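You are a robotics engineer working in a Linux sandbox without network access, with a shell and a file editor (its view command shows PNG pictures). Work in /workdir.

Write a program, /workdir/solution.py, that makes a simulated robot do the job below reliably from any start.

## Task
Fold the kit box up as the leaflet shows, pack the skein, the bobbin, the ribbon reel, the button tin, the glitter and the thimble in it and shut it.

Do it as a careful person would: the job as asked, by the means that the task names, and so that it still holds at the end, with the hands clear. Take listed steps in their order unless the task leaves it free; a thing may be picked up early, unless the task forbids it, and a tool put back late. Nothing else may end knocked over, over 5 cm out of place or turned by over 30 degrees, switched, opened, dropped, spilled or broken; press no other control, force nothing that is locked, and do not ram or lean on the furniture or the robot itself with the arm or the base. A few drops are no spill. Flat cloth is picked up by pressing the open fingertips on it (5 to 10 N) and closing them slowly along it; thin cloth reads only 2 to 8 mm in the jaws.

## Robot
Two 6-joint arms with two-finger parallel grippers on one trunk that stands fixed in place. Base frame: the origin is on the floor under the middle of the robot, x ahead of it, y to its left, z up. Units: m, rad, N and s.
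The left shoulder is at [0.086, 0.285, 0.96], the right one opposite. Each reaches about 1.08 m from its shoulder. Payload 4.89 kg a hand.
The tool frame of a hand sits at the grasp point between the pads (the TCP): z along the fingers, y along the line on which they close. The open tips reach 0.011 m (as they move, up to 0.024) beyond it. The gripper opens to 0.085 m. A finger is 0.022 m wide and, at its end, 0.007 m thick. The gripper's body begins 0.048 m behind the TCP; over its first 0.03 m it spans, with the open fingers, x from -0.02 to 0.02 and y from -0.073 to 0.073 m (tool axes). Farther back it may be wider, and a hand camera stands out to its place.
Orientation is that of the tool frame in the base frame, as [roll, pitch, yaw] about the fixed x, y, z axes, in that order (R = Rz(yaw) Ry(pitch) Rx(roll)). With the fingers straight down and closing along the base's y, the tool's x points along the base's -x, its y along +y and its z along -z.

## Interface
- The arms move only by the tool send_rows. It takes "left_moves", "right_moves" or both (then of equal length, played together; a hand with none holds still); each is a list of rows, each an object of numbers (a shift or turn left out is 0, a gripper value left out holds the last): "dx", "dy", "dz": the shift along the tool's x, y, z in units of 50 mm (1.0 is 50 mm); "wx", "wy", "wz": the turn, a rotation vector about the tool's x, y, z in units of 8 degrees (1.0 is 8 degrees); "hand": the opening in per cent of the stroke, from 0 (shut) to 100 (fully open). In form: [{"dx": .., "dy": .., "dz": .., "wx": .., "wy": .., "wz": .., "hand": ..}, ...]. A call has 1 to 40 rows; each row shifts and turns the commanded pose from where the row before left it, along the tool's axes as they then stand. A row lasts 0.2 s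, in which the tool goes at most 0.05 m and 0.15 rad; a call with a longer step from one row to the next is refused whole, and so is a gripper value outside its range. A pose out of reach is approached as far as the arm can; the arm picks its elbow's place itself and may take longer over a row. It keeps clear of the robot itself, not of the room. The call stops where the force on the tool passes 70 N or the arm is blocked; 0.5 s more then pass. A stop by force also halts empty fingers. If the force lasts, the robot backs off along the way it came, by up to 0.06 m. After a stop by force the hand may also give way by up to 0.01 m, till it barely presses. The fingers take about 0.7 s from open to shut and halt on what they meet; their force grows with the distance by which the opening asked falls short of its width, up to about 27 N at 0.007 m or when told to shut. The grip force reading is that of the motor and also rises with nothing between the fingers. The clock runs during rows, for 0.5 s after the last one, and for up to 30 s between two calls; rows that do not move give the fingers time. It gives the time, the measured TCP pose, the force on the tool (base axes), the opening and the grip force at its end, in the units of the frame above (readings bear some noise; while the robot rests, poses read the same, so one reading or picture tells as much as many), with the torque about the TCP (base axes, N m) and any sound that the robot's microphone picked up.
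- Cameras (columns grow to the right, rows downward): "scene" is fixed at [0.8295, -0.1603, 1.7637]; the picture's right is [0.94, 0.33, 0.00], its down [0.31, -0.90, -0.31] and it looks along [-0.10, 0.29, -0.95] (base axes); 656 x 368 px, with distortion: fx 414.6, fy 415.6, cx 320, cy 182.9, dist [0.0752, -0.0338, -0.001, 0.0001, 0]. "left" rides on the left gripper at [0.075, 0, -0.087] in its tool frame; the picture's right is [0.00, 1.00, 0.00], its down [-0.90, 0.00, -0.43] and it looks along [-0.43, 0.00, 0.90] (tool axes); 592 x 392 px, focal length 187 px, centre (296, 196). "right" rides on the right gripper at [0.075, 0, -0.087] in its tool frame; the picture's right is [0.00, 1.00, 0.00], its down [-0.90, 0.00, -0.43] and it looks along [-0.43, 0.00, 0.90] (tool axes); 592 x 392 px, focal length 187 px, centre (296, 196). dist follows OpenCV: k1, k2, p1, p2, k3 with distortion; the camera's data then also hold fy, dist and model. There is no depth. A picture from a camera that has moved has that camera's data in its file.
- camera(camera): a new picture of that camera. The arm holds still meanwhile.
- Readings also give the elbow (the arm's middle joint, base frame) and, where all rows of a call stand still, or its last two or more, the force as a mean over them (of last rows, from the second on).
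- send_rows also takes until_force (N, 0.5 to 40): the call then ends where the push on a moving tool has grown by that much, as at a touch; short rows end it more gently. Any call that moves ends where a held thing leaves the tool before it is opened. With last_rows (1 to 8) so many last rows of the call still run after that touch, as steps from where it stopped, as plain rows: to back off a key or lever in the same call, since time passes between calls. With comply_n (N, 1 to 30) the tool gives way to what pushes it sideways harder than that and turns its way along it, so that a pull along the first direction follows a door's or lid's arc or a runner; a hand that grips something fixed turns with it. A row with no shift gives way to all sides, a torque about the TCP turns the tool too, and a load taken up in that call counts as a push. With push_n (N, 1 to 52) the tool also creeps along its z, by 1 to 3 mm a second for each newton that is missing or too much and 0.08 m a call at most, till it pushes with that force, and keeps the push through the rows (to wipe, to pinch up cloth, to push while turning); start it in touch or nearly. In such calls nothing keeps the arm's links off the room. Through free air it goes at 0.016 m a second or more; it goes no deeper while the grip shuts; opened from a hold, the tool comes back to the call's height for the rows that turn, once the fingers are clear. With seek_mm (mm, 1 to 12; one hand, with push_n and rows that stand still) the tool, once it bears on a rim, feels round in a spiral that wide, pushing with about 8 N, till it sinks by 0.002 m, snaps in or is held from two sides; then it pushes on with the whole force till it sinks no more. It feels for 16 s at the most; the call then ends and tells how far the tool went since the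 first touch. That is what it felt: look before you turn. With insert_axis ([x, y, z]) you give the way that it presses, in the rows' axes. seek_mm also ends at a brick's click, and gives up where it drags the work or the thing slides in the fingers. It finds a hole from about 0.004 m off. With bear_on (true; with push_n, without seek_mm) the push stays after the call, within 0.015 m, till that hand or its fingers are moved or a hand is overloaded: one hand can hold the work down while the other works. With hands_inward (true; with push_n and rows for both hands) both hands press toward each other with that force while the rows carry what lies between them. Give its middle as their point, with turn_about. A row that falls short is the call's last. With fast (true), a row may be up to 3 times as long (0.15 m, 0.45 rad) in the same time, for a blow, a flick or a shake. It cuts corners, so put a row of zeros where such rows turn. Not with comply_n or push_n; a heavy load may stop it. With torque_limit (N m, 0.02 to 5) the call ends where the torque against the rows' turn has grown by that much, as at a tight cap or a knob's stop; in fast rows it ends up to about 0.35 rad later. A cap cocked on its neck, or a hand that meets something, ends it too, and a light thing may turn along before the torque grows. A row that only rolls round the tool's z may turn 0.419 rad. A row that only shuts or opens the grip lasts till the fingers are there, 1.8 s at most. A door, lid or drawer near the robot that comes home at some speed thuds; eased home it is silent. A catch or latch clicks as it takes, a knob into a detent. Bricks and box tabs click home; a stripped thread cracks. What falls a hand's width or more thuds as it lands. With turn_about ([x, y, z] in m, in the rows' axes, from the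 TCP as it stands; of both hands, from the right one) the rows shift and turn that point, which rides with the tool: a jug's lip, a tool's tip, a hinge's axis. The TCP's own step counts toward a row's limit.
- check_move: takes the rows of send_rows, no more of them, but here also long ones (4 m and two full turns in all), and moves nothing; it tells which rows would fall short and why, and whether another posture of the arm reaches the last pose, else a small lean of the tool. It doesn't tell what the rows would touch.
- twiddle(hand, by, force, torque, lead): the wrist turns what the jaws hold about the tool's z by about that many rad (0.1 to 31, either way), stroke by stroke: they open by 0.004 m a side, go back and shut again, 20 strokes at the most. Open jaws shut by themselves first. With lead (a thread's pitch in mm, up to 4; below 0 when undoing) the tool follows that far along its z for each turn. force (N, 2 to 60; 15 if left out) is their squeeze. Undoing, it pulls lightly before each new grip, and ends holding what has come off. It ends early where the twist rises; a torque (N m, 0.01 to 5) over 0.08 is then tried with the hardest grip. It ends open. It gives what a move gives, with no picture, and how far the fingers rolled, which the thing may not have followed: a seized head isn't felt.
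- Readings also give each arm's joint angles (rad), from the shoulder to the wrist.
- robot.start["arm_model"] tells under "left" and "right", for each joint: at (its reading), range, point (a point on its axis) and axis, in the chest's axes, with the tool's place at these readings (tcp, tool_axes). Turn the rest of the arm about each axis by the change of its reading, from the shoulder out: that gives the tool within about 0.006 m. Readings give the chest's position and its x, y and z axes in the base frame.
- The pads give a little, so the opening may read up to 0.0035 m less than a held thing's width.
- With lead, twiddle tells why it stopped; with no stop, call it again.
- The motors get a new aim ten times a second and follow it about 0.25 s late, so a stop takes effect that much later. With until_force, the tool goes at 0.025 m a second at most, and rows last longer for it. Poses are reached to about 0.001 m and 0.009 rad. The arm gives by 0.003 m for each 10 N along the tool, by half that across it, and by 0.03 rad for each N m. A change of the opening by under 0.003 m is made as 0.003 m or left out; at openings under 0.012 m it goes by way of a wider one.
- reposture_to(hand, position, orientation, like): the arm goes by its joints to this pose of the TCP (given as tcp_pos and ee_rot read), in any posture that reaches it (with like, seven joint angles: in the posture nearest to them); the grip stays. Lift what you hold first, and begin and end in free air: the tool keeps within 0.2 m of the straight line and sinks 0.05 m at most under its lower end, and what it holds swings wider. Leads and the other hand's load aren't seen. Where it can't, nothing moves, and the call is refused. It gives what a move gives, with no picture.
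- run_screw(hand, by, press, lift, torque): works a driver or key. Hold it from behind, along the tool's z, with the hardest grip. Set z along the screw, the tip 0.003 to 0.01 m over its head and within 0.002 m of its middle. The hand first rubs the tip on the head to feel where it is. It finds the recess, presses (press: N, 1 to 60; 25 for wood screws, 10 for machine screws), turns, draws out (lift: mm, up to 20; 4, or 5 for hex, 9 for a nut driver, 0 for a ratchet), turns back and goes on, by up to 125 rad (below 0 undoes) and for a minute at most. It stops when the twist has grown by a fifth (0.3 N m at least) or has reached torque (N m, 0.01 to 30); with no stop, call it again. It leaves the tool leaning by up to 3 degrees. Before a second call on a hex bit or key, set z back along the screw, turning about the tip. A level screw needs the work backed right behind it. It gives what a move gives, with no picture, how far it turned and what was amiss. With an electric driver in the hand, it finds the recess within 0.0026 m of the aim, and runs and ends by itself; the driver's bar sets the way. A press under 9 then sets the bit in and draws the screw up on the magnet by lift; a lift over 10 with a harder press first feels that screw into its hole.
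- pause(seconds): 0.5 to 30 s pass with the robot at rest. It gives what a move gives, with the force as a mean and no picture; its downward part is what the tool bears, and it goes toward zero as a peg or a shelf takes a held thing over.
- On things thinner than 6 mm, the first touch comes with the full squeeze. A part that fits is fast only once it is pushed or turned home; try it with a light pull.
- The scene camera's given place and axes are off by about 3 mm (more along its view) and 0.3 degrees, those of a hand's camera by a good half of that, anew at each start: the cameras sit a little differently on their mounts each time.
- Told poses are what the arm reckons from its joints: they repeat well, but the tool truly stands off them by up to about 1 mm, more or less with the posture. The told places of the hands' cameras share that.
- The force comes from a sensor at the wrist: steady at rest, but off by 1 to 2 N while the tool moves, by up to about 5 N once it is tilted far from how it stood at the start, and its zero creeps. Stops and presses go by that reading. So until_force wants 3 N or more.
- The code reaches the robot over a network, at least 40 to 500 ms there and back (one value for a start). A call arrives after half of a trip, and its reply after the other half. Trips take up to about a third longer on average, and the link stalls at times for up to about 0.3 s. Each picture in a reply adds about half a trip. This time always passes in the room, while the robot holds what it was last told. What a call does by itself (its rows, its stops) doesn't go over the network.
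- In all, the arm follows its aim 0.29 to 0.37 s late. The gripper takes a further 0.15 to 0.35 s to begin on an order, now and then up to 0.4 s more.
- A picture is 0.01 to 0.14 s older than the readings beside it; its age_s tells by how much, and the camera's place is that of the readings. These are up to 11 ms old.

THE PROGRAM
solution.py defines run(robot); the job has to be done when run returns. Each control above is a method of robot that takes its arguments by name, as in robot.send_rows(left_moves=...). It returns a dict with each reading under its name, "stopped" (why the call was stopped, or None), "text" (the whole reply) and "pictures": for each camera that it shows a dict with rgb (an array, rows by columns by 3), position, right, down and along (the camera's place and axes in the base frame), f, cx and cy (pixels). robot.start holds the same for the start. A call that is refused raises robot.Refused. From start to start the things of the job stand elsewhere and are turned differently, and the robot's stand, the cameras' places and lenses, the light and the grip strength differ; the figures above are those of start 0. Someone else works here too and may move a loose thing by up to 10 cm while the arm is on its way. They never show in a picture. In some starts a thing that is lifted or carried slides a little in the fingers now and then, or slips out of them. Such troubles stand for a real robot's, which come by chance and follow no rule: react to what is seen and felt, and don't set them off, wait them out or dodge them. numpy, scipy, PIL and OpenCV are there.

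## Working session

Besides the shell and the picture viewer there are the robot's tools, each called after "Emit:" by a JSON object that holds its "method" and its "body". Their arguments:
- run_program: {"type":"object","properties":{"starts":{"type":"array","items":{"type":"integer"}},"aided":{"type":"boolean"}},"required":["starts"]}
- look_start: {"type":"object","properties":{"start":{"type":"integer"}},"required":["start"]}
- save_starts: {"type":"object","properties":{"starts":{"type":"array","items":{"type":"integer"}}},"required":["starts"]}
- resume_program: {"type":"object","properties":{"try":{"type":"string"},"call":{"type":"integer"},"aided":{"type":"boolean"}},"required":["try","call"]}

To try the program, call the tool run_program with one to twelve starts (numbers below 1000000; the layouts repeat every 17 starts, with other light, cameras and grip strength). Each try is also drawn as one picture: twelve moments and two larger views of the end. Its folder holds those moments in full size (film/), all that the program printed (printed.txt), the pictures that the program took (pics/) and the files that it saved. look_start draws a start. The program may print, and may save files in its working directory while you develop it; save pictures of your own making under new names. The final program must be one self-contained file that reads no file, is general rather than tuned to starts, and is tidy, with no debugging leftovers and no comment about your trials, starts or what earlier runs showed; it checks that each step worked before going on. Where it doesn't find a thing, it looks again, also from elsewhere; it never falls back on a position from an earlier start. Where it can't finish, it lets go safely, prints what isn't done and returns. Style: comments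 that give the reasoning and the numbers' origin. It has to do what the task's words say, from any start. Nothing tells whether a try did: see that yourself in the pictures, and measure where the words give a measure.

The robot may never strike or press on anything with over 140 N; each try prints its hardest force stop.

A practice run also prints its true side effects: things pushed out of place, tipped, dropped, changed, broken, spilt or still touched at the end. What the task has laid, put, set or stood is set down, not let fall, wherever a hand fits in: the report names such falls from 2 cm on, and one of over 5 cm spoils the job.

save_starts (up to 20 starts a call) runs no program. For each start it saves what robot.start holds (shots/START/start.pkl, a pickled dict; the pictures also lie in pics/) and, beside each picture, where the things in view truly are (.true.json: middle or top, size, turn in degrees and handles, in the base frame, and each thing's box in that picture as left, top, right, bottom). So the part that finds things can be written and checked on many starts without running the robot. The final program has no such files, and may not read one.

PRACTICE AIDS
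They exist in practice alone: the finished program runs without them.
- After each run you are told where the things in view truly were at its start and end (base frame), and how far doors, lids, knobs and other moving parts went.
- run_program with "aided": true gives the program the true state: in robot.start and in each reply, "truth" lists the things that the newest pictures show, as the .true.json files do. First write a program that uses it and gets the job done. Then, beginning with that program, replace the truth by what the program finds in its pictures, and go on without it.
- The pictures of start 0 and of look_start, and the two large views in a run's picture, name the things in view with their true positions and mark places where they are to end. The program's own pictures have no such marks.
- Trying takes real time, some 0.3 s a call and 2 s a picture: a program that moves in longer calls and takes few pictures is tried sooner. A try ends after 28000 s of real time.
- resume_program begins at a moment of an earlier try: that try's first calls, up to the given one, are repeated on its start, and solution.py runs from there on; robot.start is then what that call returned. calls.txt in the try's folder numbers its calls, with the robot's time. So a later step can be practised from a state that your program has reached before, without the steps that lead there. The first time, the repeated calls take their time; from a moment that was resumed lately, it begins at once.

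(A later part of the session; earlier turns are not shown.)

```bash
cd /workdir && ls && wc -l src/*.py && cat src/a_head.py src/g_things.py
```

```text
build.py
core.py
d_full.py
d_log.py
d_state.py
d_survey.py
d_x.py
dev.py
e.py
ed.py
emb.py
fake.py
kin.py
lay.py
lg.sh
lib0.py
mk.py
mont.py
p.sh
pics
recs.py
rooms.pkl
runs
shots
solution.py
src
start0
t_dbg.py
t_ear.py
t_find.py
t_lay.py
t_leaf.py
t_lid.py
t_pack.py
t_pack2.py
t_place.py
t_plan.py
t_room.py
t_scan.py
t_sph.py
t_x.py
tmp
tools.py
   144 src/a_head.py
   105 src/b_box.py
   116 src/c_arm.py
   381 src/d_hands.py
   350 src/e_see.py
    78 src/f_room.py
    33 src/g_things.py
   168 src/h_plan.py
    94 src/i_look.py
   253 src/j_fold.py
   178 src/k_steps.py
   211 src/l_pack.py
    70 src/l_shut.py
   145 src/m_job.py
  2326 total
"""Fold a flat card kit box, pack six craft things in it and shut it.

The job, in the leaflet's order: sides, ears, front wall rolled over into its slots, lid wings
and tuck flap, back wall, the six things, lid.  One hand pins the card while the other bends it.

Every step is written once, as a script of tool poses.  The script is first rehearsed on a model
of the arms and the room, for each way of sharing it between the hands; the best way is played,
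and a picture then tells whether the step took.

Lengths are in mm, angles in degrees and forces in N.  Poses are 4 x 4 matrices in the robot's
base frame.  The box has its own frame: the origin is on the table under the middle of its floor,
u runs to the front wall, v to the left of u and z up.
"""
import collections
import copy
import functools
import itertools
import math
import re

import cv2
import numpy as np
from scipy.spatial.transform import Rotation

LEFT, RIGHT = 'left', 'right'
OTHER = {LEFT: RIGHT, RIGHT: LEFT}


class Trouble(Exception):
    """A step did not go as it should; the text says how."""


class NoWay(Trouble):
    """The arms cannot make a move, or not without hitting something."""


# ---------------------------------------------------------------------------------------------
# Geometry
# ---------------------------------------------------------------------------------------------

def vec(*values):
    return np.array(values, float)


UP = vec(0, 0, 1)


def sin(degrees):
    return math.sin(math.radians(degrees))


def cos(degrees):
    return math.cos(math.radians(degrees))


def wrap(degrees):
    return (degrees + 180) % 360 - 180


def heading(degrees):
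    return vec(cos(degrees), sin(degrees), 0)


def azimuth(direction):
    return math.degrees(math.atan2(direction[1], direction[0]))


def norm(vectors):
    return np.linalg.norm(vectors, axis=-1)


def dot(a, b):
    return (a * b).sum(-1)


def turn(axis, degrees):
    """Rotation about a unit axis (Rodrigues' formula)."""
    x, y, z = axis
    k = np.array([[0, -z, y], [z, 0, -x], [-y, x, 0]])
    return np.eye(3) + sin(degrees) * k + (1 - cos(degrees)) * k @ k


def frame(origin, axes=np.eye(3)):
    pose = np.eye(4)
    pose[:3, :3], pose[:3, 3] = axes, origin
    return pose


def level(origin, yaw):
    return frame(origin, turn(UP, yaw))


def invert(pose):
    return frame(-pose[:3, 3] @ pose[:3, :3], pose[:3, :3].T)


def carry(pose, points):
    """Points given in a pose's own frame, as seen from outside it."""
    return np.asarray(points, float) @ pose[:3, :3].T + pose[:3, 3]


def shifted(pose, shift):
    return frame(pose[:3, 3] + shift, pose[:3, :3])


def apart(a, b):
    """Distance and angle between two poses."""
    cosine = (np.trace(a[:3, :3].T @ b[:3, :3]) - 1) / 2
    return norm(a[:3, 3] - b[:3, 3]), math.degrees(math.acos(np.clip(cosine, -1, 1)))


def between(a, b, count):
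    """`count` poses in even steps from a (left out) to b."""
    share = np.arange(1, count + 1)[:, None] / count
    twist = Rotation.from_matrix(a[:3, :3].T @ b[:3, :3]).as_rotvec()
    poses = np.tile(np.eye(4), (count, 1, 1))
    poses[:, :3, :3] = a[:3, :3] @ Rotation.from_rotvec(share * twist).as_matrix()
    poses[:, :3, 3] = a[:3, 3] + share * (b[:3, 3] - a[:3, 3])
    return poses


def span(first, last, step):
    """Even steps of at most `step` from first to last, both included."""
    return np.linspace(first, last, max(1, math.ceil(abs(last - first) / step)) + 1)


def tool(camera, lean_to=0, lean=0):
    """Tool axes: fingers down, the camera toward one azimuth, the wrist leaning toward another."""
    x = heading(camera)
    return turn(heading(lean_to + 90), lean) @ np.column_stack([x, np.cross(-UP, x), -UP])


class Solid:
    """A block with half sizes `half`, grown sideways by `radius` (so also a standing cylinder)."""

    def __init__(self, pose, half, radius=0):
        self.inverse, self.half, self.radius = invert(pose), vec(*half), radius

    def distance(self, points):
        out = np.maximum(np.abs(carry(self.inverse, points)) - self.half, 0)
        side = np.maximum(np.hypot(out[..., 0], out[..., 1]) - self.radius, 0)
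        return np.hypot(side, out[..., 2])


# ---------------------------------------------------------------------------------------------
# The six things
# ---------------------------------------------------------------------------------------------

# Length, width and height of each, in the order of packing; all but the skein are round.
SIZES = {'skein': (81, 35, 32), 'bobbin': (28, 28, 27), 'ribbon reel': (46, 46, 19),
         'button tin': (42, 42, 21), 'glitter': (32, 32, 24), 'thimble': (20, 20, 22)}


class Thing:
    """One of the six things.  Its frame is level, under its middle, with x along its length."""

    def __init__(self, name, pose):
        self.name, self.frame = name, pose
        self.length, self.width, self.height = SIZES[name]

    def solid(self):
        return Solid(shifted(self.frame, UP * self.height / 2),
                     ((self.length - self.width) / 2, 0, self.height / 2), self.width / 2)

    def moved(self, pose):
        thing = copy.copy(self)
        thing.frame = pose
        return thing

    def outline(self, poses):
        """Points round its foot, for each of these poses."""
        ring = np.array([heading(angle) for angle in range(15, 360, 30)]) * self.width / 2
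        along = span(-1, 1, 0.5) * (self.length - self.width) / 2
        points = np.unique((ring + along[:, None, None] * (1, 0, 0)).reshape(-1, 3), axis=0)
        return points @ poses[:, :3, :3].transpose(0, 2, 1) + poses[:, None, :3, 3]
```

```bash
cd /workdir && cat src/e_see.py
```

```text
# ---------------------------------------------------------------------------------------------
# Pictures
# ---------------------------------------------------------------------------------------------

class Picture:
    """One picture, without lens distortion and colour cast, and what the arms hide of it."""

    def __init__(self, shot, camera, arms, mounts):
        self.camera, self.mounts = camera, mounts
        self.focal = vec(shot['f'], shot.get('fy', shot['f']))
        self.centre = vec(shot['cx'], shot['cy']) - 0.5     # pixels are counted at their middles
        axes = np.column_stack([shot['right'], shot['down'], shot['along']])
        self.told = frame(1000 * vec(*shot['position']), Rotation.from_matrix(axes).as_matrix())
        rgb = np.asarray(shot['rgb'], np.float32)
        clear = np.ones(rgb.shape[:2], np.float32)
        if shot.get('dist') is not None:
            lens = np.array([[self.focal[0], 0, self.centre[0]], [0, self.focal[1], self.centre[1]],
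                             [0, 0, 1]])
            rgb, clear = (cv2.undistort(image, lens, vec(*shot['dist'])) for image in (rgb, clear))
        self.clear = ((clear > 0.99) & ~self.hidden_by(arms, clear.shape)).astype(np.float32)
        # Table, walls and leaflet are all nearly white, and fill most of the bright part.
        pixels = rgb[::4, ::4].reshape(-1, 3)
        pale = pixels[(pixels.min(1) > 0.6 * pixels.max(1)) & (pixels.max(1) < 250)]
        pale = pale[pale.sum(1) >= np.median(pale.sum(1))] if len(pale) > 50 else np.ones((1, 3))
        white = np.median(pale, axis=0)
        self.rgb = (rgb * white.mean() / white).astype(np.float32)
        # The card's red: above 0.4 in light and shade alike, and under 0.2 for all around it.
        red, green, _ = cv2.split(cv2.GaussianBlur(self.rgb, (0, 0), 0.6))
        self.excess = red - green
        self.redness = self.excess / (red + green + 20)

    @property
    def pose(self):
        """The camera's pose, corrected by what is known of how it sits on its mount."""
        mount = self.mounts[self.camera]
        return self.told @ frame(mount[:3], Rotation.from_rotvec(mount[3:], degrees=True).as_matrix())

    def hidden_by(self, arms, shape):
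        columns, rows = np.meshgrid(np.arange(1.5, shape[1], 4), np.arange(1.5, shape[0], 4))
        rays = self.rays(np.stack([columns, rows], -1)).astype(np.float32)
        hidden = np.zeros(rows.shape, np.float32)
        for spheres in arms:
            for centre, radius in zip(spheres[0] - self.pose[:3, 3], RADII):
                if norm(centre) > radius + 15:      # nearer ones are the camera's own housing
                    hidden[rays @ centre > math.sqrt(centre @ centre - radius ** 2)] = 1
        return cv2.resize(hidden, shape[::-1]) > 0.1

    def rays(self, pixels):
        flat = (pixels - self.centre) / self.focal
        rays = np.concatenate([flat, np.ones_like(flat[..., :1])], -1) @ self.pose[:3, :3].T
        return rays / norm(rays)[..., None]

    def project(self, points):
        """Pixels of points; those behind the camera land far outside the picture."""
        local = carry(invert(self.pose), points)
        pixels = local[..., :2] / np.maximum(local[..., 2:], 1) * self.focal + self.centre
        return np.where(local[..., 2:] > 1, pixels.clip(-9999, 9999), -9999)

    def on_level(self, pixels, height):
        """The points at a height that these pixels show."""
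        rays, eye = self.rays(pixels), self.pose[:3, 3]
        return eye + rays * ((height - eye[2]) / np.minimum(rays[..., 2], -1e-3))[..., None]


def sample(image, pixels):
    """Values of an image at (rows, columns, 2) pixels; zero outside it."""
    return cv2.remap(image, pixels.astype(np.float32), None, cv2.INTER_LINEAR)


def grid(pose, xs, ys):
    """Points (rows along y, columns along x) in the x-y plane of a pose."""
    x, y = np.meshgrid(xs, ys)
    return carry(pose, np.stack([x, y, 0 * x], -1))


# ---------------------------------------------------------------------------------------------
# Finding the box
# ---------------------------------------------------------------------------------------------

def edge_points(outline):
    """Points 4 apart on an outline, away from its corners, the outward normal at each, and whether
    the card is cut there rather than creased."""
    points, normals = [], []
    sense = np.sign(cv2.contourArea(outline.astype(np.float32), oriented=True))
    for a, b in zip(outline, np.roll(outline, -1, axis=0)):
        length = norm(b - a)
        if length > 12:
            along = (b - a) / length
            for distance in span(4, length - 4, 4):
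                points.append(a + distance * along)
                normals.append(sense * vec(along[1], -along[0]))
    points, normals = np.array(points), np.array(normals)
    return points, normals, panel_at(points + normals) == 0


def panel_map():
    """The flat blank at 2 pixels a mm, each panel filled with its number (from 1)."""
    image = np.zeros((600, 1100), np.uint8)
    for number, (_, _, _, outline) in enumerate(PANELS.values(), 1):
        corners = np.round(16 * (2 * (outline - MAP_CORNER) - 0.5)).astype(np.int32)
        cv2.fillPoly(image, [corners], number, shift=4)
    return image


def panel_at(points):
    cell = (2 * (points - MAP_CORNER)).clip(0, (1099, 599)).astype(int)
    return PANEL_MAP[cell[..., 1], cell[..., 0]]


MAP_CORNER = vec(-350, -150)
PANEL_MAP = panel_map()
EDGES = {name: edge_points(panel[3]) for name, panel in PANELS.items()}
POSE = ('x', 'y', 'z', 'yaw')


def lineage(name):
    return [name] + lineage(PANELS[name][0]) if name else []


def cast(frames, eye, rays):
    """What rays from `eye` meet of the box: the number of the panel whose face they meet (0 for
    none, -1 for a cut edge of the card), and how far away."""
    met, depth = np.zeros(len(rays), int), np.full(len(rays), np.inf)
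    for number, pose in enumerate(frames.values(), 1):
        start, along = carry(invert(pose), eye), rays @ pose[:3, :3]
        heights = vec(CARD, CARD / 2, 0) if start[2] > CARD / 2 else vec(0, CARD / 2, CARD)
        far = (heights[:, None] - start[2]) / np.where(along[:, 2] == 0, 1e-9, along[:, 2])
        inside = (panel_at(start[:2] + far[..., None] * along[:, :2]) == number) & (far > 0)
        far = np.where(inside, far, np.inf).min(0)
        nearer = far < depth
        met[nearer], depth[nearer] = np.where(inside[0], number, -1)[nearer], far[nearer]
    return met, depth


def visible_edges(box, picture, names):
    """The points on these panels' edges that a picture should show: their panels, places, pixels
    and outward normals in the picture, and which are lines.  Against the table an edge is a step
    from red to not red; against card, a cut edge is a brown line and a crease does not show."""
    frames, eye = box.panel_frames(), picture.pose[:3, 3]
    order, labels, places = list(PANELS), [], []
    for name in names:
        points, normals, cut = EDGES[name]
        face = CARD if carry(invert(frames[name]), eye)[2] > CARD / 2 else 0
        trio = np.stack([points, points + normals, points + normals[:, ::-1] * (1, -1)])
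        for part, height in ((trio, face), (trio[:, cut], CARD / 2)):
            places.append(carry(frames[name], np.insert(part, 2, height, axis=2)))
            labels += [(order.index(name) + 1, height != face)] * part.shape[1]
    (numbers, lines), places = np.array(labels).T, np.hstack(places)
    pixels, outward, along = picture.project(places)
    normals = (along - pixels)[:, ::-1] * (1, -1)
    # A normal is a pixel long; close by it is 1.1 mm long, as the model is no better than that.
    length = np.maximum(1, 1.1 * picture.focal[0] / carry(invert(picture.pose), places[0])[:, 2].clip(40))
    normals *= (np.copysign(length, dot(normals, outward - pixels)) / np.maximum(norm(normals), 1e-9))[:, None]
    offsets = np.where(lines[:, None], (-4, -0.4, 0.4, 4), (-3, -1, 0.7, 5))
    probes = pixels[:, None] + offsets[..., None] * normals[:, None]
    keep = sample(picture.clear, probes).min(1) > 0.9
    met, depth = (a.reshape(-1, 4).T for a in cast(frames, eye, picture.rays(probes[keep]).reshape(-1, 3)))
    step = (met[:2] == numbers[keep]).all(0) & (met[2] <= 0) & (met[3] == 0)
    line = (met[[0, 3]] > 0).all(0) & (met[1:3] < 0).all(0) & (depth[1] > norm(places[0, keep] - eye) - 8)
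    keep[keep] = np.where(lines[keep], line, step)
    return numbers[keep], places[0, keep], pixels[keep], normals[keep], lines[keep]


def edge_misses(picture, pixels, normals, lines, search):
    """How far along each normal the nearest such step or line lies; NaN if not within `search`
    pixels.  A step is placed by red minus green, which blur does not shift."""
    if not len(pixels):
        return np.zeros(0)
    offsets = np.arange(-search - 4, search + 4.1, 0.5)
    probes = pixels[:, None] + offsets[:, None] * normals[:, None]
    excess, redness, clear = (sample(image, probes)
                              for image in (picture.excess, picture.redness, picture.clear))

    def at(values, offset):
        return values[:, 8 + round(2 * offset):values.shape[1] - 8 + round(2 * offset)]

    def strength(shift):
        fall = sum(at(excess, shift - by) - at(excess, shift + by) for by in (0.5, 1))
        dip = sum(at(redness, shift + by) - at(redness, shift + by / 6) for by in (-3, 3))
        return np.where(lines[:, None], dip, fall)

    before, peak, after = map(strength, (-0.5, 0, 0.5))
    inside = np.maximum(at(redness, -2.5), at(redness, -2))
    outside = np.minimum(at(redness, 1), at(redness, 2.5))
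    step = (inside > 0.25) & (outside < 0.7 * inside) & (peak > 0.3 * at(excess, -2))
    line = at(redness, 0) < np.minimum(at(redness, -4), at(redness, 4)) - 0.04
    found = (peak >= before) & (peak > after) & np.where(lines[:, None], line, step) & (at(clear, 2.5) > 0.5)
    misses = offsets[8:-8] + 0.25 * (after - before) / np.maximum(2 * peak - before - after, 1e-6)
    nearest, rows = np.where(found, np.abs(misses), np.inf).argmin(1), np.arange(len(pixels))
    return np.where(found[rows, nearest], misses[rows, nearest], np.nan)


def edge_tally(box, pictures, names):
    """How many edge points of these panels the pictures bear out, and how many they should."""
    misses = np.concatenate([edge_misses(picture, *visible_edges(box, picture, names)[2:], 2)
                             for picture in pictures])
    return np.nansum(np.exp(-(misses / 1.5) ** 2)), len(misses)


def fit_box(box, pictures, doubt, names=PANELS, searches=(8, 4, 2, 2), mounts=None):
    """Move and bend a copy of `box` till the edges of the named panels lie on those seen.

    `doubt` holds the standard error of each part of the pose and each angle that may change;
    `mounts`, that of a camera's six mount errors if they are to be found as well.  Returns the
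    box and the standard errors that are left.
    """
    box, keys = copy.deepcopy(box), list(doubt)
    cameras = sorted({picture.camera for picture in pictures}) if mounts is not None else []
    prior = 1 / np.concatenate([list(doubt.values()), *[mounts] * len(cameras)]) ** 2
    total, radian = np.zeros(len(prior)), math.radians(1)
    for search in searches:
        frames, slopes, misses = box.panel_frames(), [], []
        for picture in pictures:
            numbers, places, pixels, normals, lines = visible_edges(box, picture, names)
            miss = edge_misses(picture, pixels, normals, lines, search)
            # `pull` is the change of the miss for a shift of the point, first in the camera's axes.
            local = carry(invert(picture.pose), places)
            pull = normals / dot(normals, normals)[:, None] * picture.focal / local[:, 2:]
            pull = np.column_stack([pull, -dot(pull, local[:, :2]) / local[:, 2]])
            by_mount = -np.hstack([pull, radian * np.cross(local, pull)])
            pull = pull @ picture.pose[:3, :3].T
            slope = dict(zip(POSE, [*pull.T, radian * np.cross(places - box.origin, pull)[:, 2]]))
            for name in set(keys) & set(PANELS):
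                _, crease, out, _ = PANELS[name]
                axis = frames[name][:3, :3] @ vec(out[1], -out[0], 0)
                moves = np.array([False] + [name in lineage(other) for other in PANELS])[numbers]
                lever = places - carry(frames[name], crease)
                slope[name] = moves * radian * (np.cross(lever, pull) @ axis)
            slopes.append(np.column_stack([slope[key] for key in keys] + [
                by_mount * (camera == picture.camera) for camera in cameras]))
            misses.append(miss)
        slopes, misses = np.vstack(slopes), np.concatenate(misses)
        slopes, misses = slopes[np.isfinite(misses)], misses[np.isfinite(misses)]
        # Least squares that lets go of wrong matches step by step.  Neighbouring points err
        # alike, so each one counts as if it were good to 1.5 pixels only.
        change = np.zeros(len(prior))
        for width in np.geomspace(search, 0.7, 8):
            weights = (1 + ((misses - slopes @ change) / width) ** 2) ** -2 / 1.5 ** 2
            information = slopes.T * weights @ slopes + np.diag(prior)
            change = np.linalg.solve(information, slopes.T @ (weights * misses) - prior * total)
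        total += change
        for key, amount in zip(keys, change):
            if key in PANELS:
                box.angle[key] += amount
            elif key == 'yaw':
                box.yaw += amount
            else:
                box.origin[POSE.index(key)] += amount
        for camera, amount in zip(cameras, change[len(keys):].reshape(-1, 6)):
            pictures[0].mounts[camera] += amount
    return box, dict(zip(keys, np.sqrt(np.diag(np.linalg.inv(information)))))


def red_map(pictures, points):
    """Seen from above: 1 where these points show red, -1 where they do not, 0 where unseen."""
    votes = seen = 0
    for picture in pictures:
        pixels = picture.project(points)
        clear = sample(picture.clear, pixels)
        votes = votes + clear * np.clip((sample(picture.redness, pixels) - 0.25) / 0.1, -1, 1)
        seen = seen + clear
    return (votes / np.maximum(seen, 1)).astype(np.float32)


def search_box(box, pictures, yaws, middle, far):
    """The box where its outline from above best covers red and is ringed by not red, among these
    yaws and within `far` of `middle`."""
    cell, half = 4, 95      # the blank reaches 355 from the floor's middle, and the ring 20 more
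    offsets = np.arange(-far // cell - half, far // cell + half + 1) * cell
    seen = red_map(pictures, grid(frame(vec(*middle[:2], box.origin[2])), offsets, offsets))
    best = (-np.inf, None)
    for yaw in yaws:
        trial = box.bent({})
        trial.origin, trial.yaw = vec(0, 0, 0), yaw
        shape = np.zeros((2 * half + 1,) * 2, np.float32)
        for corners in trial.corners().values():
            cv2.fillPoly(shape, [np.round(8 * (corners[:, :2] / cell + half)).astype(np.int32)], 1,
                         shift=3)
        scores = cv2.matchTemplate(seen, 2 * shape - cv2.dilate(shape, np.ones((11, 11))),
                                   cv2.TM_CCORR)
        _, score, _, (column, row) = cv2.minMaxLoc(scores)
        if score > best[0]:
            trial.origin = vec(*middle[:2] + offsets[[column + half, row + half]], box.origin[2])
            best = score, trial
    return best[1]


def swing_lid(box, pictures):
    """The box whose outline best covers the red in these pictures, with its lid swung anywhere
    from open to shut.  A shut lid has hardly any edges of its own to be found by."""
    reds = [cv2.resize(picture.clear * np.clip((picture.redness - 0.25) / 0.1, -1, 1), None,
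                       fx=0.5, fy=0.5, interpolation=cv2.INTER_AREA) for picture in pictures]

    def trial(x, y, yaw, wall, both):
        wall = np.clip(wall, 20, 92)
        lid = np.clip(both - wall, 0, min(100, 181 - wall))
        angles = {'back wall': wall, 'lid': lid, 'flap': np.interp(wall + lid, (155, 170), (70, 88))}
        return Box(box.origin + (x, y, 0), box.yaw + yaw).bent({**box.angle, **angles})

    def cover(values):
        total, panels = 0, trial(*values).corners().values()
        for picture, red in zip(pictures, reds):
            shape = np.zeros(red.shape, np.uint8)
            for corners in panels:
                cv2.fillPoly(shape, [np.round(4 * picture.project(corners) - 2).astype(np.int32)], 1,
                             shift=3)
            total += cv2.mean(red, shape)[0] * cv2.countNonZero(shape)
        return total

    def climb(values):
        ways = np.vstack([np.diag(way * vec(2, 2, 0.7, 2, 1)) for way in (1, -1)])
        for size in (8, 4, 2, 1):
            while cover(better := max(values + size * ways, key=cover)) > cover(values):
                values = better
        return values

    # From shut, ajar, sprung back and wide open.
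    starts = [vec(0, 0, 0, wall, both) for wall, both in ((88, 180), (85, 150), (50, 98), (32, 33))]
    return trial(*max(map(climb, starts), key=cover))


def locate(box, pictures, changed=()):
    """Fit a box that may have slid a little, and whose `changed` panels may stand at any angle.
    Returns it, and whether the pictures bear it out well enough to work by."""
    riders = {key: [] for key in (None, *changed)}
    for name in PANELS:
        riders[next((key for key in lineage(name) if key in changed), None)].append(name)
    pose = dict(x=10, y=10, yaw=4)
    box = fit_box(box, pictures, pose, riders[None], (10, 5, 3))[0]
    for name in changed:
        def merit(trial):
            borne, expected = edge_tally(trial, pictures, riders[name])
            return borne - 0.3 * expected - abs(trial.angle[name] - box.angle[name]) / 100

        angles = span(-60 if 'ear' in name else 0, 93 if 'wall' in name else 135, 3)
        # The front wall's three creases are mostly bent alike, and spring back alike.
        for alike in [riders[name], ['inner wall'], [name]] if name == 'front wall' else [[name]]:
            box = max((box.bent(dict.fromkeys(alike, angle)) for angle in angles), key=merit)
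            if box.angle[name] > 80:
                break
    fast = LOCKED if box.angle['inner wall'] > 80 and 'front wall' not in changed else ()
    doubt = {name: 6 if name in changed else 2.5 for name in PANELS
             if name in changed or box.angle[name] and name not in fast}
    box, left = fit_box(box, pictures, {**pose, **doubt}, searches=(3, 2, 2))
    tallies = [edge_tally(box, pictures, names) for names in [PANELS, *map(riders.get, changed)]]
    sure = (all(borne > max(0.45 * expected, 5) for borne, expected in tallies)
            and max(left['x'], left['y'], 3 * left['yaw'], *(left[name] / 3 for name in changed)) < 1)
    return box, sure
```

```bash
cd /workdir && cat src/f_room.py src/h_plan.py src/i_look.py
```

```text
# ---------------------------------------------------------------------------------------------
# Finding the table and the leaflet
# ---------------------------------------------------------------------------------------------

def best_place(score, middle, yaw, far, wide):
    """The level frame that scores best within `far` of `middle` and `wide` of `yaw`, on ever finer
    grids.  score(origins, axes, step) rates many origins for one turn."""
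    step = 18
    while step > 1:
        offsets = span(-far, far, step)
        origins = grid(frame(middle), offsets, offsets).reshape(-1, 3)
        best = -np.inf
        for angle in yaw + span(-wide, wide, step / 4):
            scores = score(origins, turn(UP, angle), step)
            if scores.max() > best:
                best, found = scores.max(), (origins[scores.argmax()], angle)
        (middle, yaw), far, wide, step = found, 2 * step, step / 2, step / 2
    return level(middle, yaw), best


def mean_seen(pictures, values):
    """For each row, the mean over its points of what the pictures that show them give.
    values(picture) returns them, and how clear the view of each is."""
    pairs = [values(picture) for picture in pictures]
    total = sum(value * clear for value, clear in pairs)
    return (total / np.maximum(sum(clear for _, clear in pairs), 1)).mean(1)


def find_table(pictures, box):
    """The table's near right corner, from the fall in brightness over its near and right edge.
    The blank lies roughly along the table with its lid toward the robot."""
    edge = np.array([(x, 0, 0, 0, 1, 0) for x in span(20, 700, 40)]
                    + [(0, y, 0, 1, 0, 0) for y in span(20, 660, 40)])
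    # The brightest channel makes the red card as bright as the table.
    light = {picture: np.log(picture.rgb.max(2) + 15) for picture in pictures}

    def score(origins, axes, step):
        def fall(picture):
            inner, outer = (picture.project(origins[:, None] + (edge[:, :3] + way * edge[:, 3:])
                                            @ axes.T) for way in vec(1, -1) * max(step, 4))
            value = sample(light[picture], inner) - sample(light[picture], outer)
            return value.clip(-0.6, 0.6), sample(picture.clear, inner) * sample(picture.clear, outer)
        return mean_seen(pictures, fall)

    return best_place(score, carry(box.frame, (-400, -200, 0)), box.yaw, 330, 45)[0]


# The middles of the leaflet's eleven drawings, and bare paper between and around them: x along the
# foot from its middle, y up the board.
DRAWINGS = [(-153, 219), (-53, 225), (49, 224), (148, 224), (-152, 140), (-51, 141), (50, 140),
            (152, 137), (-152, 51), (-25, 51), (128, 46)]
BARE_PAPER = [(-103, 200), (-2, 200), (99, 200), (-205, 180), (205, 180), (-100, 100), (0, 100),
              (100, 100), (-92, 20), (62, 50), (195, 50), (-205, 90), (0, 280), (-150, 275)]


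def find_leaflet(pictures, box):
    """The leaflet's frame, from the pattern of its red drawings; None if that is not seen."""
    points = np.insert(np.array(DRAWINGS + BARE_PAPER, float), 2, 0, axis=1)
    points = points @ turn((1, 0, 0), 90 - LEAFLET_LEAN).T
    sign = np.repeat([1, -1], [len(DRAWINGS), len(BARE_PAPER)])
    ink = {}
    for picture in pictures:
        # Blurred by about 14 on the board, a drawing is reddest at its middle.
        blur = 14 * picture.focal[0] / max(norm(picture.pose[:3, 3] - box.origin), 350)
        red = np.clip((picture.redness - 0.06) / 0.08, 0, 1) * picture.clear
        ink[picture] = (2 * cv2.GaussianBlur(red, (0, 0), blur)
                        / np.maximum(cv2.GaussianBlur(picture.clear, (0, 0), blur), 0.1) - 1)

    def score(origins, axes, step):
        def match(picture):
            pixels = picture.project(origins[:, None] + points @ axes.T)
            return sign * sample(ink[picture], pixels), sample(picture.clear, pixels)
        return mean_seen(pictures, match)

    leaflet, match = best_place(score, box.origin, 0, 560, 180)
    return leaflet if match > 0.55 else None


# ---------------------------------------------------------------------------------------------
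# Choosing how to do a step
# ---------------------------------------------------------------------------------------------

CAMERA = vec(75, 0, -87)    # where a hand's camera sits, in the tool frame
# Standard errors of a camera's place and turn on its mount, from the robot's description.
MOUNT_DOUBT = vec(2, 2, 3, 0.25, 0.25, 0.25)


def risk(gap, spare=2):
    """Gaps under 25 and joints near their stops cost extra, on the scale of a step's variants."""
    return np.where((gap < 0) | (spare < 1), np.inf,
                    (np.clip(25 - gap, 0, 25) / 8) ** 2 + 2 * np.clip(2 - spare, 0, 1))


class Stand:
    """A place for the hand that does not act: in the air, or pressing down with a force."""

    def __init__(self, cost, pose, force=0, away=70 * UP):
        self.cost, self.pose, self.force = cost, pose, force
        self.above = shifted(pose, away) if force else pose


# A planned step: the script's arguments, the hands that rehearsed it, the idle hand's stand, and
# the script that both hands go on with, if any.
Way = collections.namedtuple('Way', 'cost script arguments trial stand sequel', defaults=[None] * 5)


class Job:
    """The robot, what it knows of the room, and the means to plan a step."""

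    def __init__(self, robot):
        self.room = Room()
        self.hands = RealHands(robot, self.room)
        self.mounts = {camera: np.zeros(6) for camera in (LEFT, RIGHT, 'scene')}
        self.load = None        # one of the six things, while a hand holds it

    @property
    def box(self):
        return self.room.box

    def place_box(self, box):
        """Take the box to be elsewhere, and what is packed in it along with it."""
        change = box.frame @ invert(self.box.frame)
        self.room.things = {name: thing.moved(change @ thing.frame) if is_packed(self, thing) else thing
                            for name, thing in self.room.things.items()}
        self.room.box = box

    def pictures_in(self, reply):
        arms = [Posture(side, self.hands.measured(side)).spheres(self.hands.width(side))
                for side in OTHER]
        return [Picture(shot, camera, arms, self.mounts) for camera, shot in reply['pictures'].items()]

    def picture(self, camera):
        pictures = self.pictures_in(self.hands.call('camera', camera=camera))
        return next(picture for picture in pictures if picture.camera == camera)

    def twin(self, sides=OTHER):
        """A copy to rehearse with, that has these hands only."""
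        twin = copy.copy(self)
        twin.room = copy.copy(self.room)
        twin.room.box, twin.room.things = self.box.bent({}), dict(self.room.things)
        twin.hands = Hands(twin.room, {side: self.hands.pose[side] for side in sides},
                           {side: self.hands.opening[side] for side in sides})
        return twin

    def rehearse(self, script, arguments, sides=OTHER):
        """Play a script on the model.  Returns the hands that played it, or None if it fails."""
        trial = self.twin(sides)
        try:
            script(trial, *arguments)
        except NoWay:
            return None
        return trial.hands

    def plan(self, script, variants, stands=None, shapes=None):
        """The cheapest Way to do a step, or None.

        `variants` are (cost, arguments) for the script.  With `stands`, the first argument is the
        one hand that the script moves, and stands(side) lists places for the other; `shapes` are
        then the states of the box that it must keep clear of.
        """
        best, rated = Way(np.inf), {}
        for cost, arguments in sorted(variants, key=lambda variant: variant[0]):
            if cost >= best.cost:
                break
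            trial = self.rehearse(script, arguments, arguments[:1] if stands else OTHER)
            if trial is None:
                continue
            cost += risk(trial.least, trial.spare) + sum(
                self.effort(side, Posture(side, pose))[0] for side, (pose, _) in trial.first.items())
            if not stands:
                best = Way(cost, script, arguments, trial) if cost < best.cost else best
                continue
            other = OTHER[arguments[0]]
            if other not in rated:
                places = stands(other)
                costs, spheres = self.rate(other, [[stand.above, stand.pose] for stand in places],
                                           0, 'card', shapes)
                costs += [stand.cost for stand in places]
                rated[other] = [(costs[i], places[i], spheres[i]) for i in costs.argsort()]
            swept = np.concatenate(trial.swept)
            for more, stand, spheres in rated[other]:
                if cost + more >= best.cost:
                    break
                # A few poses of the acting hand rule out most places quickly.
                if cost + more + risk(gap_between(swept[::10], spheres[1]).min()) < best.cost:
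                    gap = min(gap_between(swept, spheres[1]).min(), gap_between(swept[0], spheres[0]))
                    total = cost + more + risk(gap)
                    best = Way(total, script, arguments, trial, stand) if total < best.cost else best
        return best if best.cost < np.inf else None

    def rate(self, side, poses, opening, touch, shapes=None):
        """For each row of poses, what it costs an arm to take them all, and its spheres there."""
        posture, rows = Posture(side, poses), np.shape(poses)[:2]
        spheres = posture.spheres(opening)
        gaps = np.minimum(self.room.gap(spheres, touch, shapes), own_gap(spheres))
        costs = risk(gaps.reshape(rows).min(1), posture.spare.reshape(rows).min(1))
        return costs + self.effort(side, posture)[::rows[1]], spheres.reshape(*rows, -1, 3)

    def parking(self, side):
        """Places in the air for an idle hand: where it is, or high up on its own side."""
        here, outward = self.hands.pose[side], 1 if side == LEFT else -1
        if self.load and side == self.load.side:
            return [Stand(0, here)]
        stands = [Stand(0, here)] if self.room.gap(self.hands.spheres(side))[0] > 25 else []
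        for x, y in itertools.product((300, 450, 600), (100, 250, 400, 550)):
            place = vec(x, outward * y, self.room.top + 340)
            posture = Posture(side, frame(place, tool(180)))
            pose = posture.rolled_to(Posture(side, here).joints[:, 5].clip(-2.5, 2.5))[0]
            stands.append(Stand(1, pose))
        return stands

    def effort(self, side, posture):
        """A small cost for the way from where an arm is to each pose of a posture."""
        here = self.hands.pose[side]
        roll = posture.joints[:, 5] - Posture(side, here).joints[:, 5]
        return np.abs(roll) / 8 + norm(posture.poses[:, :3, 3] - here[:3, 3]) / 1000

    def begin(self, way):
        """Bring both hands to where a planned step starts."""
        goals = dict(way.trial.first)
        if way.stand is not None:
            other = OTHER[way.arguments[0]]
            goals[other] = way.stand.above, 0 if way.stand.force else self.hands.opening[other]
        self.hands.travel(goals)

    def view(self, target, distance, sides=OTHER, cameras=range(0, 360, 45)):
        """A picture of a point from about straight above, by a hand whose camera stands toward
        one of these azimuths.  It comes in a list, which is empty if no hand gets there."""
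        # This line of sight passes through the part of the picture that the fingers leave free.
        spot = CAMERA + distance * vec(-0.1, 0, 1)

        def look_from(job, side, axes):
            job.hands.travel({side: (frame(target - axes @ spot, axes), STROKE)})

        variants = []
        for side, camera, lean in itertools.product(sides, cameras, (0, 15, 30, 45)):
            axes = tool(camera, azimuth(self.hands.home(side)[:3, 3] * (0, 1, 0) - target), lean)
            if not self.load or side != self.load.side:
                variants.append((lean / 8, (side, axes)))
        way = self.plan(look_from, variants, self.parking)
        if way is None:
            return []
        self.begin(way)
        return [self.picture(way.arguments[0])]


# ---------------------------------------------------------------------------------------------
# Looking
# ---------------------------------------------------------------------------------------------

def survey(job):
    """Find the blank, the table and the leaflet, and learn how the cameras sit on their mounts."""
    hands, room = job.hands, job.room
    pictures = job.pictures_in(hands.reply)
    hands.move({side: [shifted(pose, UP * max(5, room.top + 330 - pose[2, 3]))]
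                for side, pose in hands.pose.items()}, step=45)
    box = search_box(Box((0, 0, room.top), 0), pictures, range(-180, 180, 4), vec(600, 100), 560)
    room.box = box = fit_box(box, pictures, dict(x=20, y=20, z=20, yaw=5), mounts=MOUNT_DOUBT)[0]
    room.table = find_table(pictures, box)
    for camera in (0, 90, -90, 180):
        room.leaflet = find_leaflet(pictures, box)
        if room.leaflet is not None:
            break
        pictures += job.view(carry(box.frame, (0, 100, 0)), 430, cameras=[box.yaw + camera])
    else:
        raise Trouble('the leaflet was not found, so the arms cannot keep clear of it')
    # Two pictures with the camera on opposite sides tell its mount's error from the blank's place.
    for side, camera in ((LEFT, -90), (LEFT, 90), (RIGHT, 90), (RIGHT, -90)):
        pictures += job.view(carry(box.frame, (-30, 0, 0)), 260, [side],
                             [box.yaw + camera + more for more in (0, -25, 25)])
    room.box = fit_box(box, pictures, dict(x=5, y=5, z=5, yaw=1), mounts=MOUNT_DOUBT)[0]
    room.top = job.box.origin[2] = feel_top(job)
    for mount in job.mounts.values():
        mount[:] = 0
    room.box = fit_box(job.box, pictures, dict(x=5, y=5, yaw=1), mounts=MOUNT_DOUBT)[0]
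    borne, expected = edge_tally(job.box, pictures, PANELS)
    if borne < 0.5 * expected:
        raise Trouble('the flat blank was not found')
    room.table[2, 3] = room.leaflet[2, 3] = room.top
    return pictures


def feel_top(job):
    """The table's height, from a touch on the blank."""
    def touch(job, side, camera):
        job.hands.travel({side: (job.box.pose(vec(-30, 0, 90), tool(camera)), 0)})
        job.hands.nudge(side, -82 * UP, step=20, touch='card')
        job.hands.press(side, -UP, 10, 18)

    way = job.plan(touch, [(0, (side, camera)) for side in OTHER for camera in range(0, 360, 90)],
                   job.parking)
    if way is None:
        raise NoWay('the blank is out of reach')
    job.begin(way)
    touch(job, *way.arguments)
    side = way.arguments[0]
    height = carry(job.hands.measured(side), TIP)[2] - CARD
    job.hands.nudge(side, 90 * UP)
    return height


def look(job, changed=(), pictures=None):
    """Find the box anew, and the angles of the `changed` panels: first from where the hands are,
    then from right above, and at last by a search all round."""
    pictures = pictures or [job.picture(side) for side in OTHER]
    target = np.mean([job.box.corners()[name].mean(0) for name in ('floor', *changed)], axis=0)
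    for attempt in range(5):
        box, sure = locate(job.box, pictures, changed)
        if not sure and attempt > 1:
            box = search_box(job.box, pictures, job.box.yaw + span(-60, 60, 3), job.box.origin, 160)
            box, sure = locate(box, pictures, changed)
        if sure:
            job.place_box(box)
            return
        if attempt == 1:
            pictures.append(job.picture('scene'))
        cameras = job.box.yaw + 135 * attempt + vec(-45, 0, 45) if attempt else range(0, 360, 45)
        pictures += job.view(target, 260 + 30 * attempt, cameras=cameras)
    raise Trouble('the box was not seen well enough')


def look_at_lid(job):
    """Find how the lid stands: roughly, so that the hands can keep clear of it, and then from both
    sides and from behind, where a gap under it shows."""
    pictures = [job.picture(camera) for camera in job.mounts]
    job.place_box(swing_lid(job.box, pictures))
    for camera in (90, -90, 180):
        pictures += job.view(job.box.origin + WALL * UP, 270, cameras=job.box.yaw + camera + vec(0, -25, 25))
    job.place_box(swing_lid(job.box, pictures))
    look(job, pictures=pictures)


def glance(job, cameras=OTHER):
    """Correct the box's place from where the hands are, if it is seen well enough from there."""
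    if job.hands.live:
        box, sure = locate(job.box, [job.picture(camera) for camera in cameras])
        if sure:
            job.place_box(box)
```

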